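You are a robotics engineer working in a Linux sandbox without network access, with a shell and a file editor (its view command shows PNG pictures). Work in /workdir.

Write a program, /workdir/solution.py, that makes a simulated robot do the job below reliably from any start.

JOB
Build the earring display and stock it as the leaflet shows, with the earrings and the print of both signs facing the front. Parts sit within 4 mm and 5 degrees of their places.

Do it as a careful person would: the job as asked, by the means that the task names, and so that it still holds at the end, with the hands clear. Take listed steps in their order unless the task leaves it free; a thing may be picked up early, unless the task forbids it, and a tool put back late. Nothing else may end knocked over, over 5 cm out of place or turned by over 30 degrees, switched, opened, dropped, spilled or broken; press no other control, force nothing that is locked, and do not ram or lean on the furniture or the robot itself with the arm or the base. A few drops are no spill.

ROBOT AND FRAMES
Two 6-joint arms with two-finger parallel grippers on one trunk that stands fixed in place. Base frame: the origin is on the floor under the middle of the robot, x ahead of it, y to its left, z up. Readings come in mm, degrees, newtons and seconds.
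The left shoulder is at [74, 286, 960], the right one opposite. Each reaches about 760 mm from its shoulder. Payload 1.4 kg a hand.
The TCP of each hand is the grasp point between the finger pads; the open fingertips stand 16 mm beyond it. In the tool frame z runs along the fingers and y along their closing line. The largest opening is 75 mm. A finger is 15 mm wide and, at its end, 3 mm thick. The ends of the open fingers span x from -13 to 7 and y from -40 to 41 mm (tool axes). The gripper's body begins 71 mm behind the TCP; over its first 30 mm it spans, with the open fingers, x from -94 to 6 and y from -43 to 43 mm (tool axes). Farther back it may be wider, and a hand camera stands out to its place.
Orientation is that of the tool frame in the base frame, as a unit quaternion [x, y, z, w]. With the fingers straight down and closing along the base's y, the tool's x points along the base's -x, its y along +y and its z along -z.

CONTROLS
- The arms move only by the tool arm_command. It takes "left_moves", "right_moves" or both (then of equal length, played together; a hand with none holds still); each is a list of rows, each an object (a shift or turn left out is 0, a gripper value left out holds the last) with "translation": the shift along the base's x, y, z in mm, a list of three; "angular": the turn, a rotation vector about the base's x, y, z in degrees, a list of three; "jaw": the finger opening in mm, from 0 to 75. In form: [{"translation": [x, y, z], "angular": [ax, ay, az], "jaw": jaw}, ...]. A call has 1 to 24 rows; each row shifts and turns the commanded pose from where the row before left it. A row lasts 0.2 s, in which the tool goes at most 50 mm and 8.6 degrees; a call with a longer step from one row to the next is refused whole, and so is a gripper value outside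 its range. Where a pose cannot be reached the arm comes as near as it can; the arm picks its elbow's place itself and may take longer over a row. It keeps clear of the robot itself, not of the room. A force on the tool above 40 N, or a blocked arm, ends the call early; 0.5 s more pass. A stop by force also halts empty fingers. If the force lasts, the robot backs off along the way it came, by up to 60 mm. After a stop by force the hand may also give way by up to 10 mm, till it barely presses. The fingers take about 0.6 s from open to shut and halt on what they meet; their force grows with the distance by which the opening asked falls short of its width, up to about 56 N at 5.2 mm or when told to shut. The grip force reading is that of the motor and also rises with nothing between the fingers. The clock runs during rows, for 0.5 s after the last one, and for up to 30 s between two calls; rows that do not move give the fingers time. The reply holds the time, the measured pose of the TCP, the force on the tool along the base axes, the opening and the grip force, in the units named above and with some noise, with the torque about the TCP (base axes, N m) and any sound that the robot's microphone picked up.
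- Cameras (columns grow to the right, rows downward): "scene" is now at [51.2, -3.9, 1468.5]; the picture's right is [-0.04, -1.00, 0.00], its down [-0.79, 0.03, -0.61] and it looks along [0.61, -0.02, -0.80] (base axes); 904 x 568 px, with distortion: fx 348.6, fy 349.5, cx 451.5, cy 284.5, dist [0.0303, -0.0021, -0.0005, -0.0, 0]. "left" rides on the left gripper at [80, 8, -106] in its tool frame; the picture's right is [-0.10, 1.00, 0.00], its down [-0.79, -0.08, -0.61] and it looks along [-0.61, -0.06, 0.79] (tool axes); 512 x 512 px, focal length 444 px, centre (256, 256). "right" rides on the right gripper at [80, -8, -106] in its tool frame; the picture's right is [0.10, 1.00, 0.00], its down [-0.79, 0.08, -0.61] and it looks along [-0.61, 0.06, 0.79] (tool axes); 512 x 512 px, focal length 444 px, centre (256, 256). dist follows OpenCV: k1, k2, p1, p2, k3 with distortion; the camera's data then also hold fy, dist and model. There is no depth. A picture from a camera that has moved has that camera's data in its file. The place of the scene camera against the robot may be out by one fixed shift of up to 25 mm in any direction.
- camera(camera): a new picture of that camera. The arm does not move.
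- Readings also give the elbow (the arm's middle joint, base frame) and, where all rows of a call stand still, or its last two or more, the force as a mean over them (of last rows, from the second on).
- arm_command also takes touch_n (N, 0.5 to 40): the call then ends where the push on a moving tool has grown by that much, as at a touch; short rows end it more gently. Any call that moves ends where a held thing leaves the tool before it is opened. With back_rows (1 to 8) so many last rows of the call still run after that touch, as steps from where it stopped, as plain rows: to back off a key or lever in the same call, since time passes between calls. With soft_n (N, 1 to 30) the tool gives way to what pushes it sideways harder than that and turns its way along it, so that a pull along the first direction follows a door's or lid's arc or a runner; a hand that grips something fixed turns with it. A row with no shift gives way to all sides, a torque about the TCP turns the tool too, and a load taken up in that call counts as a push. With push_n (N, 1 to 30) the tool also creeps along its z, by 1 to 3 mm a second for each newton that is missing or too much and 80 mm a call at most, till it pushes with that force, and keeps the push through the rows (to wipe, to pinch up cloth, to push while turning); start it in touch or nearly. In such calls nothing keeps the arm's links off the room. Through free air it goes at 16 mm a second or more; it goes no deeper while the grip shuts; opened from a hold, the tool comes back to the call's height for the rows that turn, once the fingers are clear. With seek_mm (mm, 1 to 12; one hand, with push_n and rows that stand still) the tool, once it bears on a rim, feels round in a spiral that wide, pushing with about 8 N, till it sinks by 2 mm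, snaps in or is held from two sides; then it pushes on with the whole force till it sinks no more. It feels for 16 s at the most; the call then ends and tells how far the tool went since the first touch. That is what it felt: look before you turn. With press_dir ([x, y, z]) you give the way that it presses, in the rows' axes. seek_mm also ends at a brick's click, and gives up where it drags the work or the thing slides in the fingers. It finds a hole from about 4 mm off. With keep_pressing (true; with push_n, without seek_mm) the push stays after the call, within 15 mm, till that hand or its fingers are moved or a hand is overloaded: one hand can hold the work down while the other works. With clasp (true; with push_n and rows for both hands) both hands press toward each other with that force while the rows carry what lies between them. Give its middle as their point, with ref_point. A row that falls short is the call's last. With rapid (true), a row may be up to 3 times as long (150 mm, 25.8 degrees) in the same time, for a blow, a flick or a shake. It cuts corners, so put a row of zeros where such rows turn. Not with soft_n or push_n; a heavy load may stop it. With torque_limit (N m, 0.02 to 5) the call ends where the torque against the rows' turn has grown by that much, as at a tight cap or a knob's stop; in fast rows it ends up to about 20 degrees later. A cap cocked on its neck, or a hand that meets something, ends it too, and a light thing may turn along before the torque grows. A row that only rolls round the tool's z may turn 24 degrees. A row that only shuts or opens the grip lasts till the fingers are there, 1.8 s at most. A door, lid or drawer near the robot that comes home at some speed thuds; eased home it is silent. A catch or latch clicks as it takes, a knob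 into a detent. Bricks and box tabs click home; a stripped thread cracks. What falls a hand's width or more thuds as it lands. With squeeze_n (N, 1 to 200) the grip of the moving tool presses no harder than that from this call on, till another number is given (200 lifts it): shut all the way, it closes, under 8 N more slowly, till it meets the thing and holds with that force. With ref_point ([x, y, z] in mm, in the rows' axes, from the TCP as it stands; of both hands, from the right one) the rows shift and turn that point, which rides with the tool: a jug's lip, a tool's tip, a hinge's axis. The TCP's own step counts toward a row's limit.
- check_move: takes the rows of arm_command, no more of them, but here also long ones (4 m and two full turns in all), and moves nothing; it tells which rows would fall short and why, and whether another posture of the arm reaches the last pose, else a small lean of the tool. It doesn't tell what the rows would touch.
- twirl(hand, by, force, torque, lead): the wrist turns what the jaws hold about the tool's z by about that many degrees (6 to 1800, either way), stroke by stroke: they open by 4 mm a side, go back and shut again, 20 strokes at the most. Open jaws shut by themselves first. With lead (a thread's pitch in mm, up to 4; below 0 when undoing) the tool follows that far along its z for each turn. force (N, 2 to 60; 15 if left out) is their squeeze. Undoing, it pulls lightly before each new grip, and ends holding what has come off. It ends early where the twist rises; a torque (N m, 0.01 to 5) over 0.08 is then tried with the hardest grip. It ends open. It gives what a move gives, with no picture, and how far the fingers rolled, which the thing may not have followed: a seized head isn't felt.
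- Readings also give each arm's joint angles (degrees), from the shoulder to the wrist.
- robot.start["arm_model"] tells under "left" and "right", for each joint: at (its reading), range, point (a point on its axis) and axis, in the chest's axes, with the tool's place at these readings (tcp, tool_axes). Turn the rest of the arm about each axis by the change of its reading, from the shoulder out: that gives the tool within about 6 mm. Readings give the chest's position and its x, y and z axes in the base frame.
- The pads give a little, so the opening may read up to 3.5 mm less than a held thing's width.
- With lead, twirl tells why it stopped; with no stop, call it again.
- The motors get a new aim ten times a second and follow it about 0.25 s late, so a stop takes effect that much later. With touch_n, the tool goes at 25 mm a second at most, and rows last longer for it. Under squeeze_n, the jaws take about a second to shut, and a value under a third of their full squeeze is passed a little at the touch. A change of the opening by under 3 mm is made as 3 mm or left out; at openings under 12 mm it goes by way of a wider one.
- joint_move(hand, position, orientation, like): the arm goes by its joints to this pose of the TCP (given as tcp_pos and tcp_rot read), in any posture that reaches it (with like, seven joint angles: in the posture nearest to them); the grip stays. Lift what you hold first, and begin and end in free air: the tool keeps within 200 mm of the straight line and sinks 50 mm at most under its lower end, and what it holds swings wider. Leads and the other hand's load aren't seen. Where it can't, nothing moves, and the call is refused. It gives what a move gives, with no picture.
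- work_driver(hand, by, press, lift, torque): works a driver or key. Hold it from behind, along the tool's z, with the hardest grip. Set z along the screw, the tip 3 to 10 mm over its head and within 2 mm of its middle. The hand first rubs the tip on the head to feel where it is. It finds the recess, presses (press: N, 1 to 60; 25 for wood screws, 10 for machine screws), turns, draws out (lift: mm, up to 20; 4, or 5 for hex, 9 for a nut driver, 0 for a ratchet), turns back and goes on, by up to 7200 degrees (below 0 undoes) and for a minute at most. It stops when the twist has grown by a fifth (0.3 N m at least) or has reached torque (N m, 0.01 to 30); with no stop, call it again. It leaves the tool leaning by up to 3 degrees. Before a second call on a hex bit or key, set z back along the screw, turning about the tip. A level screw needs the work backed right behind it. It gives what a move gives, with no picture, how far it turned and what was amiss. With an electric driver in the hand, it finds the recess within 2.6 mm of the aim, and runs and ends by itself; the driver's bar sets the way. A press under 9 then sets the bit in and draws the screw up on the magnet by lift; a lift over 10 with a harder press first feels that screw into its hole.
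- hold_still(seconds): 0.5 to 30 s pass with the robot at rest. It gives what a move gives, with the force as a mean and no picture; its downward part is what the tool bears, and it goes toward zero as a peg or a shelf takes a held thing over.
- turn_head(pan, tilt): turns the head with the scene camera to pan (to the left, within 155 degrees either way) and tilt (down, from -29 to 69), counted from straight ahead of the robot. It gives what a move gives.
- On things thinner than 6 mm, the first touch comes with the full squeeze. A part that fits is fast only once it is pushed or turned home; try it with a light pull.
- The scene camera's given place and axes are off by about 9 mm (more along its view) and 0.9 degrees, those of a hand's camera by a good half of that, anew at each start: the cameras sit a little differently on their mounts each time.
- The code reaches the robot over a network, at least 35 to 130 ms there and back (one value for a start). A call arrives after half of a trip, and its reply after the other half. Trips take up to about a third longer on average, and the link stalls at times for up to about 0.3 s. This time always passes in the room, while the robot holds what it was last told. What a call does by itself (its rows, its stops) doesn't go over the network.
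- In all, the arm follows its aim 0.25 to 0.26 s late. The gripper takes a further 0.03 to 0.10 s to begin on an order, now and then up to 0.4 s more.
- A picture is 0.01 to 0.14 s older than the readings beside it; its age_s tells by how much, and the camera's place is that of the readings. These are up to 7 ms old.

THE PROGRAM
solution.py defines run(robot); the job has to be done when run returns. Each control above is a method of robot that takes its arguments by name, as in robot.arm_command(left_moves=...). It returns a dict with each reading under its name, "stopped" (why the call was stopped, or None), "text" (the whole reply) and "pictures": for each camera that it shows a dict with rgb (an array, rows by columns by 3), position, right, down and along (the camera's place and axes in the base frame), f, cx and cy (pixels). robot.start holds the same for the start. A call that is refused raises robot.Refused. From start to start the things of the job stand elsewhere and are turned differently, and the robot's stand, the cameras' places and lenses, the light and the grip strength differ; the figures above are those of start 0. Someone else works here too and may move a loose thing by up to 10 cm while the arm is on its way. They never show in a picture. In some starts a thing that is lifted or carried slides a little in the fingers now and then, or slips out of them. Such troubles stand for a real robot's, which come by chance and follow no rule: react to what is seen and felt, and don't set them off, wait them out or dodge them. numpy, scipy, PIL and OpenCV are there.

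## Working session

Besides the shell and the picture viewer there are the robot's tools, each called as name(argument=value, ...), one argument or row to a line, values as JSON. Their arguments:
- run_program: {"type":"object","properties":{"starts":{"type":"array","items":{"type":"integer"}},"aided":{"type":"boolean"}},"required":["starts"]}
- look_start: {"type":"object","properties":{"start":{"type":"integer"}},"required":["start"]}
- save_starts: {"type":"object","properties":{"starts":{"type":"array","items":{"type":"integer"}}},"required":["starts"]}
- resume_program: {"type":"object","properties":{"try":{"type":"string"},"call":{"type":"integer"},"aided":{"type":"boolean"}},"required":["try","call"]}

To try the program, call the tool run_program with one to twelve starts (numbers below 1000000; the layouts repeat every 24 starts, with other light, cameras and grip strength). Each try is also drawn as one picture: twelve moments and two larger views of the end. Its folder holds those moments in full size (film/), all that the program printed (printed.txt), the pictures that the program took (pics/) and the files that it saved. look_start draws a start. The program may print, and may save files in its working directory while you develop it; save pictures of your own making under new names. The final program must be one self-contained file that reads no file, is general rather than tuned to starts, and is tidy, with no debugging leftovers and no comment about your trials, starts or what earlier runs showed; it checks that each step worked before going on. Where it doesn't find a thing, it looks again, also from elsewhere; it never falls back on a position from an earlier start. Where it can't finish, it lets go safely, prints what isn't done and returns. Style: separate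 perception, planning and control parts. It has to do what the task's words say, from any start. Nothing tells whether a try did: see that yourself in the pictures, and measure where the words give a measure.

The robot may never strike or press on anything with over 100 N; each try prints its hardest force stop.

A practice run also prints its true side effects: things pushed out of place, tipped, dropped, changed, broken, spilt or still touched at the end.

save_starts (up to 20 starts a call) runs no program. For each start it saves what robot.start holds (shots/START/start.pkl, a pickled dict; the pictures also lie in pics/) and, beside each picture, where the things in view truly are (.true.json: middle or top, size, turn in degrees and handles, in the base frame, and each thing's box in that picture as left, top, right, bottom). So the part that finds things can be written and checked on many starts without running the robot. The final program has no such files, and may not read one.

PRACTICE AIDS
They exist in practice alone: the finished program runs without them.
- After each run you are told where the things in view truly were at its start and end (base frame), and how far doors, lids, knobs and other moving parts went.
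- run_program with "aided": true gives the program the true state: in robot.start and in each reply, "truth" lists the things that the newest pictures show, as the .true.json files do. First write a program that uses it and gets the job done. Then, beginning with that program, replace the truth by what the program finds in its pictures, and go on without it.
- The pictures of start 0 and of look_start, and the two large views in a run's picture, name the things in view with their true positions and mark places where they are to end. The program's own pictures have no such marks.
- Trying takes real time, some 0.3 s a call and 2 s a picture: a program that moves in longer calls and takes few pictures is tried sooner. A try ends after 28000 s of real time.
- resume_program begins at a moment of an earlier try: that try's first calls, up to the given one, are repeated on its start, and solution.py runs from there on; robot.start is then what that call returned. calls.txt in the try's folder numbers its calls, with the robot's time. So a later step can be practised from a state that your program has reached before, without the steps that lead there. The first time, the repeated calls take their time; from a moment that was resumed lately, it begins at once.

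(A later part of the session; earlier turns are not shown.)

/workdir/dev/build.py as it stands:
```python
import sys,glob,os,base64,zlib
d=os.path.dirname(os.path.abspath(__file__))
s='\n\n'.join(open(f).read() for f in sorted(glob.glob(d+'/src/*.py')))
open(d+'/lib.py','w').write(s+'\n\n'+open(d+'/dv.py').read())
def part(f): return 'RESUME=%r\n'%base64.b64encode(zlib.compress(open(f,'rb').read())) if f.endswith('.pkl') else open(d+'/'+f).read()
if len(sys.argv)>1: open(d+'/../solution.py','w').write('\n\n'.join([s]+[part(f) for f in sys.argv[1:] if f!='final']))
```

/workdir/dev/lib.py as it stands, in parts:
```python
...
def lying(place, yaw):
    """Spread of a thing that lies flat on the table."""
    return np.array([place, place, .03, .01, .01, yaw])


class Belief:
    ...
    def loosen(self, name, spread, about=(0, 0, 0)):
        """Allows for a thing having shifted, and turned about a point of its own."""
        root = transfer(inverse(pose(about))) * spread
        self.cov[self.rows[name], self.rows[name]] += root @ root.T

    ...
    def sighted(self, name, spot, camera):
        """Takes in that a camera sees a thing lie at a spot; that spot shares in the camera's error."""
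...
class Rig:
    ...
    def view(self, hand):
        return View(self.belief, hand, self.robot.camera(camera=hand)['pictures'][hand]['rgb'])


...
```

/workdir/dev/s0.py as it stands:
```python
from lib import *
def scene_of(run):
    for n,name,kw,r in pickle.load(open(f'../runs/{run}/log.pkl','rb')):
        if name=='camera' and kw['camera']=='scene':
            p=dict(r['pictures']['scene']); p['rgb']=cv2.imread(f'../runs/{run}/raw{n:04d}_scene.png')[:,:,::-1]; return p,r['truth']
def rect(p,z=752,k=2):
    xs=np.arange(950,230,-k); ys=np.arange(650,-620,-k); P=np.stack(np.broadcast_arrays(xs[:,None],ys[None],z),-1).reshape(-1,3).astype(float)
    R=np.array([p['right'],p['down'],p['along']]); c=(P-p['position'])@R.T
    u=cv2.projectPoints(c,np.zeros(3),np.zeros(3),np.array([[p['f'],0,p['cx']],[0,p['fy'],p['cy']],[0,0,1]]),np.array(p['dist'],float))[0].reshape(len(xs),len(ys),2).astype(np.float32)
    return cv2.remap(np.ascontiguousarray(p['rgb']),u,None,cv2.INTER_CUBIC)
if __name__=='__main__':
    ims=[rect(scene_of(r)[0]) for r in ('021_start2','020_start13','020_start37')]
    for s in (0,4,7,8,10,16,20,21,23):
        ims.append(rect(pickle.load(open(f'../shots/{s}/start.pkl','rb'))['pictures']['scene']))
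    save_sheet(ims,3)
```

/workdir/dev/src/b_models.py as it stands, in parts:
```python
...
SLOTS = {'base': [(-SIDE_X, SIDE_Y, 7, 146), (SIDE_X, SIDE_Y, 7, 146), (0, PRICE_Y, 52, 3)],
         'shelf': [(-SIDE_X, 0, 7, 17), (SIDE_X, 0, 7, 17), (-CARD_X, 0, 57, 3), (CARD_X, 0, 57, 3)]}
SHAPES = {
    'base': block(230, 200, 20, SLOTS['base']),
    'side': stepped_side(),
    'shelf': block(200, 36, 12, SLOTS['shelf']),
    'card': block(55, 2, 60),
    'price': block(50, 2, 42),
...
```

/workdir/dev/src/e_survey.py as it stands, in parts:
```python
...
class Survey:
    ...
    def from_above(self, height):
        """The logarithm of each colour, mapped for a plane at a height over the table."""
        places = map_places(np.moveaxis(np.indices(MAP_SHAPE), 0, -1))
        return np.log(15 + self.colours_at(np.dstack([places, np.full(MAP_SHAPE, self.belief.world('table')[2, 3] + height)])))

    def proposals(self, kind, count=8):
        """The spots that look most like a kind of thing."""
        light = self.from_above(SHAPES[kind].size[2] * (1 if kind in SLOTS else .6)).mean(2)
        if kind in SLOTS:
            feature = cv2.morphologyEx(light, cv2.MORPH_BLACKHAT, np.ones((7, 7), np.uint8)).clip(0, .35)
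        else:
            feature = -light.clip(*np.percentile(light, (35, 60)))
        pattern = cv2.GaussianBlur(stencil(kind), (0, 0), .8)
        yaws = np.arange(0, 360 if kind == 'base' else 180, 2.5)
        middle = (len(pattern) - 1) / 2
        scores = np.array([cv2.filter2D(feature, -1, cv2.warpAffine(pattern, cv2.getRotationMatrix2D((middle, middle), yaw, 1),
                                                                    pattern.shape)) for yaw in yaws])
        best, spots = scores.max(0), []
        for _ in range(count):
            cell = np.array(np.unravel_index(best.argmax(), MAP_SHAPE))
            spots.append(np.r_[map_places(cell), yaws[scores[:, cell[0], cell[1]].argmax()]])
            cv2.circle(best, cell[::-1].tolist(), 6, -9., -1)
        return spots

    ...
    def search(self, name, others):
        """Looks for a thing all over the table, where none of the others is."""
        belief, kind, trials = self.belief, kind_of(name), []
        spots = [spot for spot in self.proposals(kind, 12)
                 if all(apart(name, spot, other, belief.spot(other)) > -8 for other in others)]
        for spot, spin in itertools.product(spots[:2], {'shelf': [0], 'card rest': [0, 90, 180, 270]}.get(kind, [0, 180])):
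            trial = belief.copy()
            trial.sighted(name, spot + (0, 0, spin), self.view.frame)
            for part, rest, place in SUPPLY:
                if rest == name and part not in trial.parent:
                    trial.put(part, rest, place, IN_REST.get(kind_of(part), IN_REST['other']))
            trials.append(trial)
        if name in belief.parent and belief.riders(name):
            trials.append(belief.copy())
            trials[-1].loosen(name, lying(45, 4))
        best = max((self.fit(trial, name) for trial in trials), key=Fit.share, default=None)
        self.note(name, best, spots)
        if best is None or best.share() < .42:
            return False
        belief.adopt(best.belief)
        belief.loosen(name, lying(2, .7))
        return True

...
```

View /tmp/s.png

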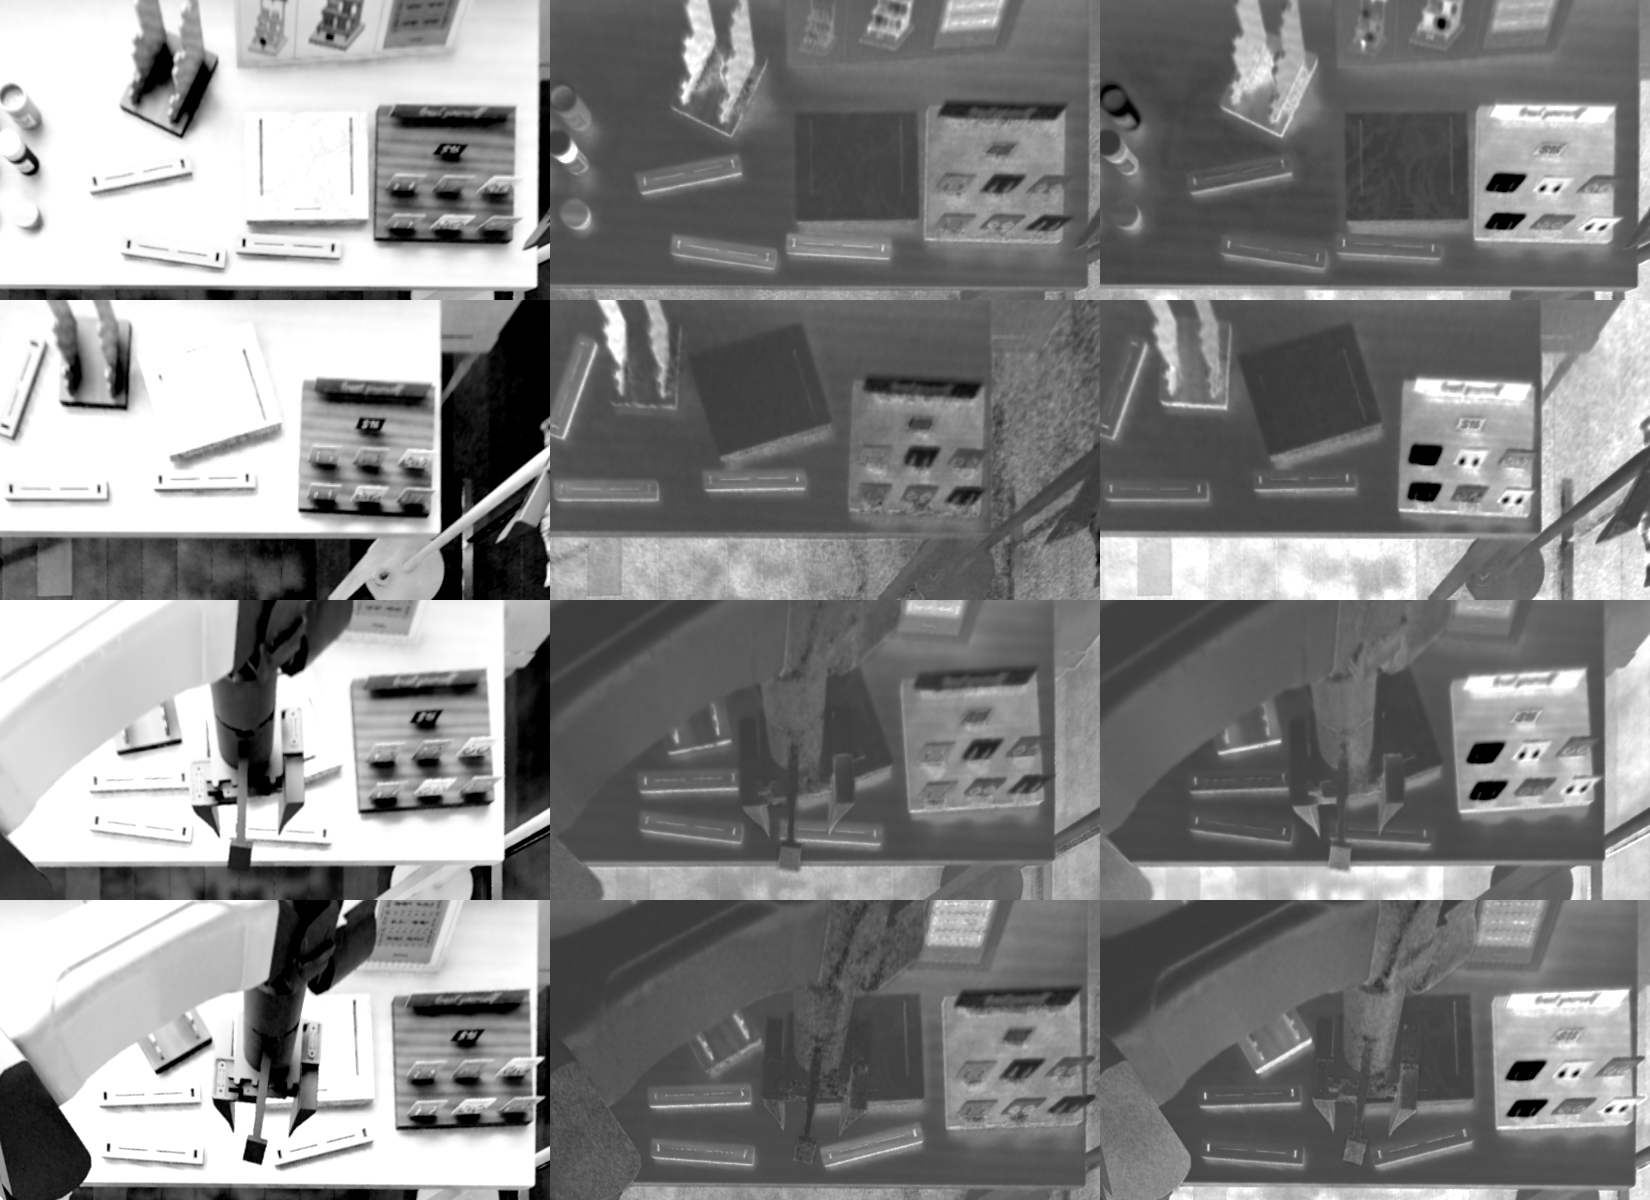

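```bash
cd /workdir/dev; python3 - <<'E'
p='src/e_survey.py'; s=open(p).read()
s=s.replace('''        light = self.from_above(SHAPES[kind].size[2] * (1 if kind in SLOTS else .6)).mean(2)
''','''        light = self.from_above(SHAPES[kind].size[2] * (1 if kind in SLOTS else .5))[..., 1]
''').replace("feature = -light.clip(*np.percentile(light, (35, 60)))","feature = (np.percentile(light, 75) - light).clip(.35, .9).astype(np.float32)")
s=s.replace('''        scores = np.array([cv2.filter2D(feature, -1, cv2.warpAffine(pattern, cv2.getRotationMatrix2D((middle, middle), yaw, 1),
                                                                    pattern.shape)) for yaw in yaws])
''','''        turned = (cv2.warpAffine(pattern, cv2.getRotationMatrix2D((middle, middle), yaw, 1), pattern.shape) for yaw in yaws)
        scores = np.array([cv2.filter2D(feature, -1, kernel, borderType=cv2.BORDER_REPLICATE) for kernel in turned])
''').replace("cell[::-1].tolist(), 6,","cell[::-1].tolist(), 12,")
s=s.replace("            trial.sighted(name, spot + (0, 0, spin), self.view.frame)\n","            trial.sighted(name, spot + (0, 0, spin), self.view.frame)\n            trial.loosen(name, lying(6, 3) * (kind not in SLOTS))\n")
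open(p,'w').write(s)
E
python3 build.py; python3 s1.py 021_start2 020_start37 020_start13 020_start61
```

```text
021_start2 [] [0.74 0.71 0.75 0.76 0.74 0.74]  card rest:? side rest:? base:[5,16,1] s 1:[4,15,1] s 2:[3,16,1] s 3:[3,17,1] t6.6
    374.0 twptpw [np.True_, np.True_, np.True_, np.True_, np.True_, np.True_]
020_start37 [] [0.76 0.73 0.77 0.76 0.74 0.7 ]  card rest:? side rest:? base:[-8,-6,0] s 1:[-10,-6,0] s 2:[-8,-5,0] s 3:[-8,-6,0] t6.4
    258.0 twptpw [np.True_, np.True_, np.True_, np.True_, np.True_, np.True_]
020_start13 [] [0.81 0.77 0.8  0.79 0.75 0.73]  card rest:? side rest:? base:[-4,-5,-1] s 1:[-4,-3,-1] s 2:[2,-5,-1] s 3:[1,-3,-1] t6.6
    262.0 twptpw [np.True_, np.True_, np.True_, np.True_, np.True_, np.True_]
020_start61 [] [0.78 0.76 0.8  0.77 0.73 0.7 ]  card rest:? side rest:? base:[-2,7,0] s 1:[-3,6,0] s 2:[-3,7,0] s 3:[-3,6,0] t6.5
    264.0 twptpw [np.True_, np.True_, np.True_, np.True_, np.True_, np.True_]
```

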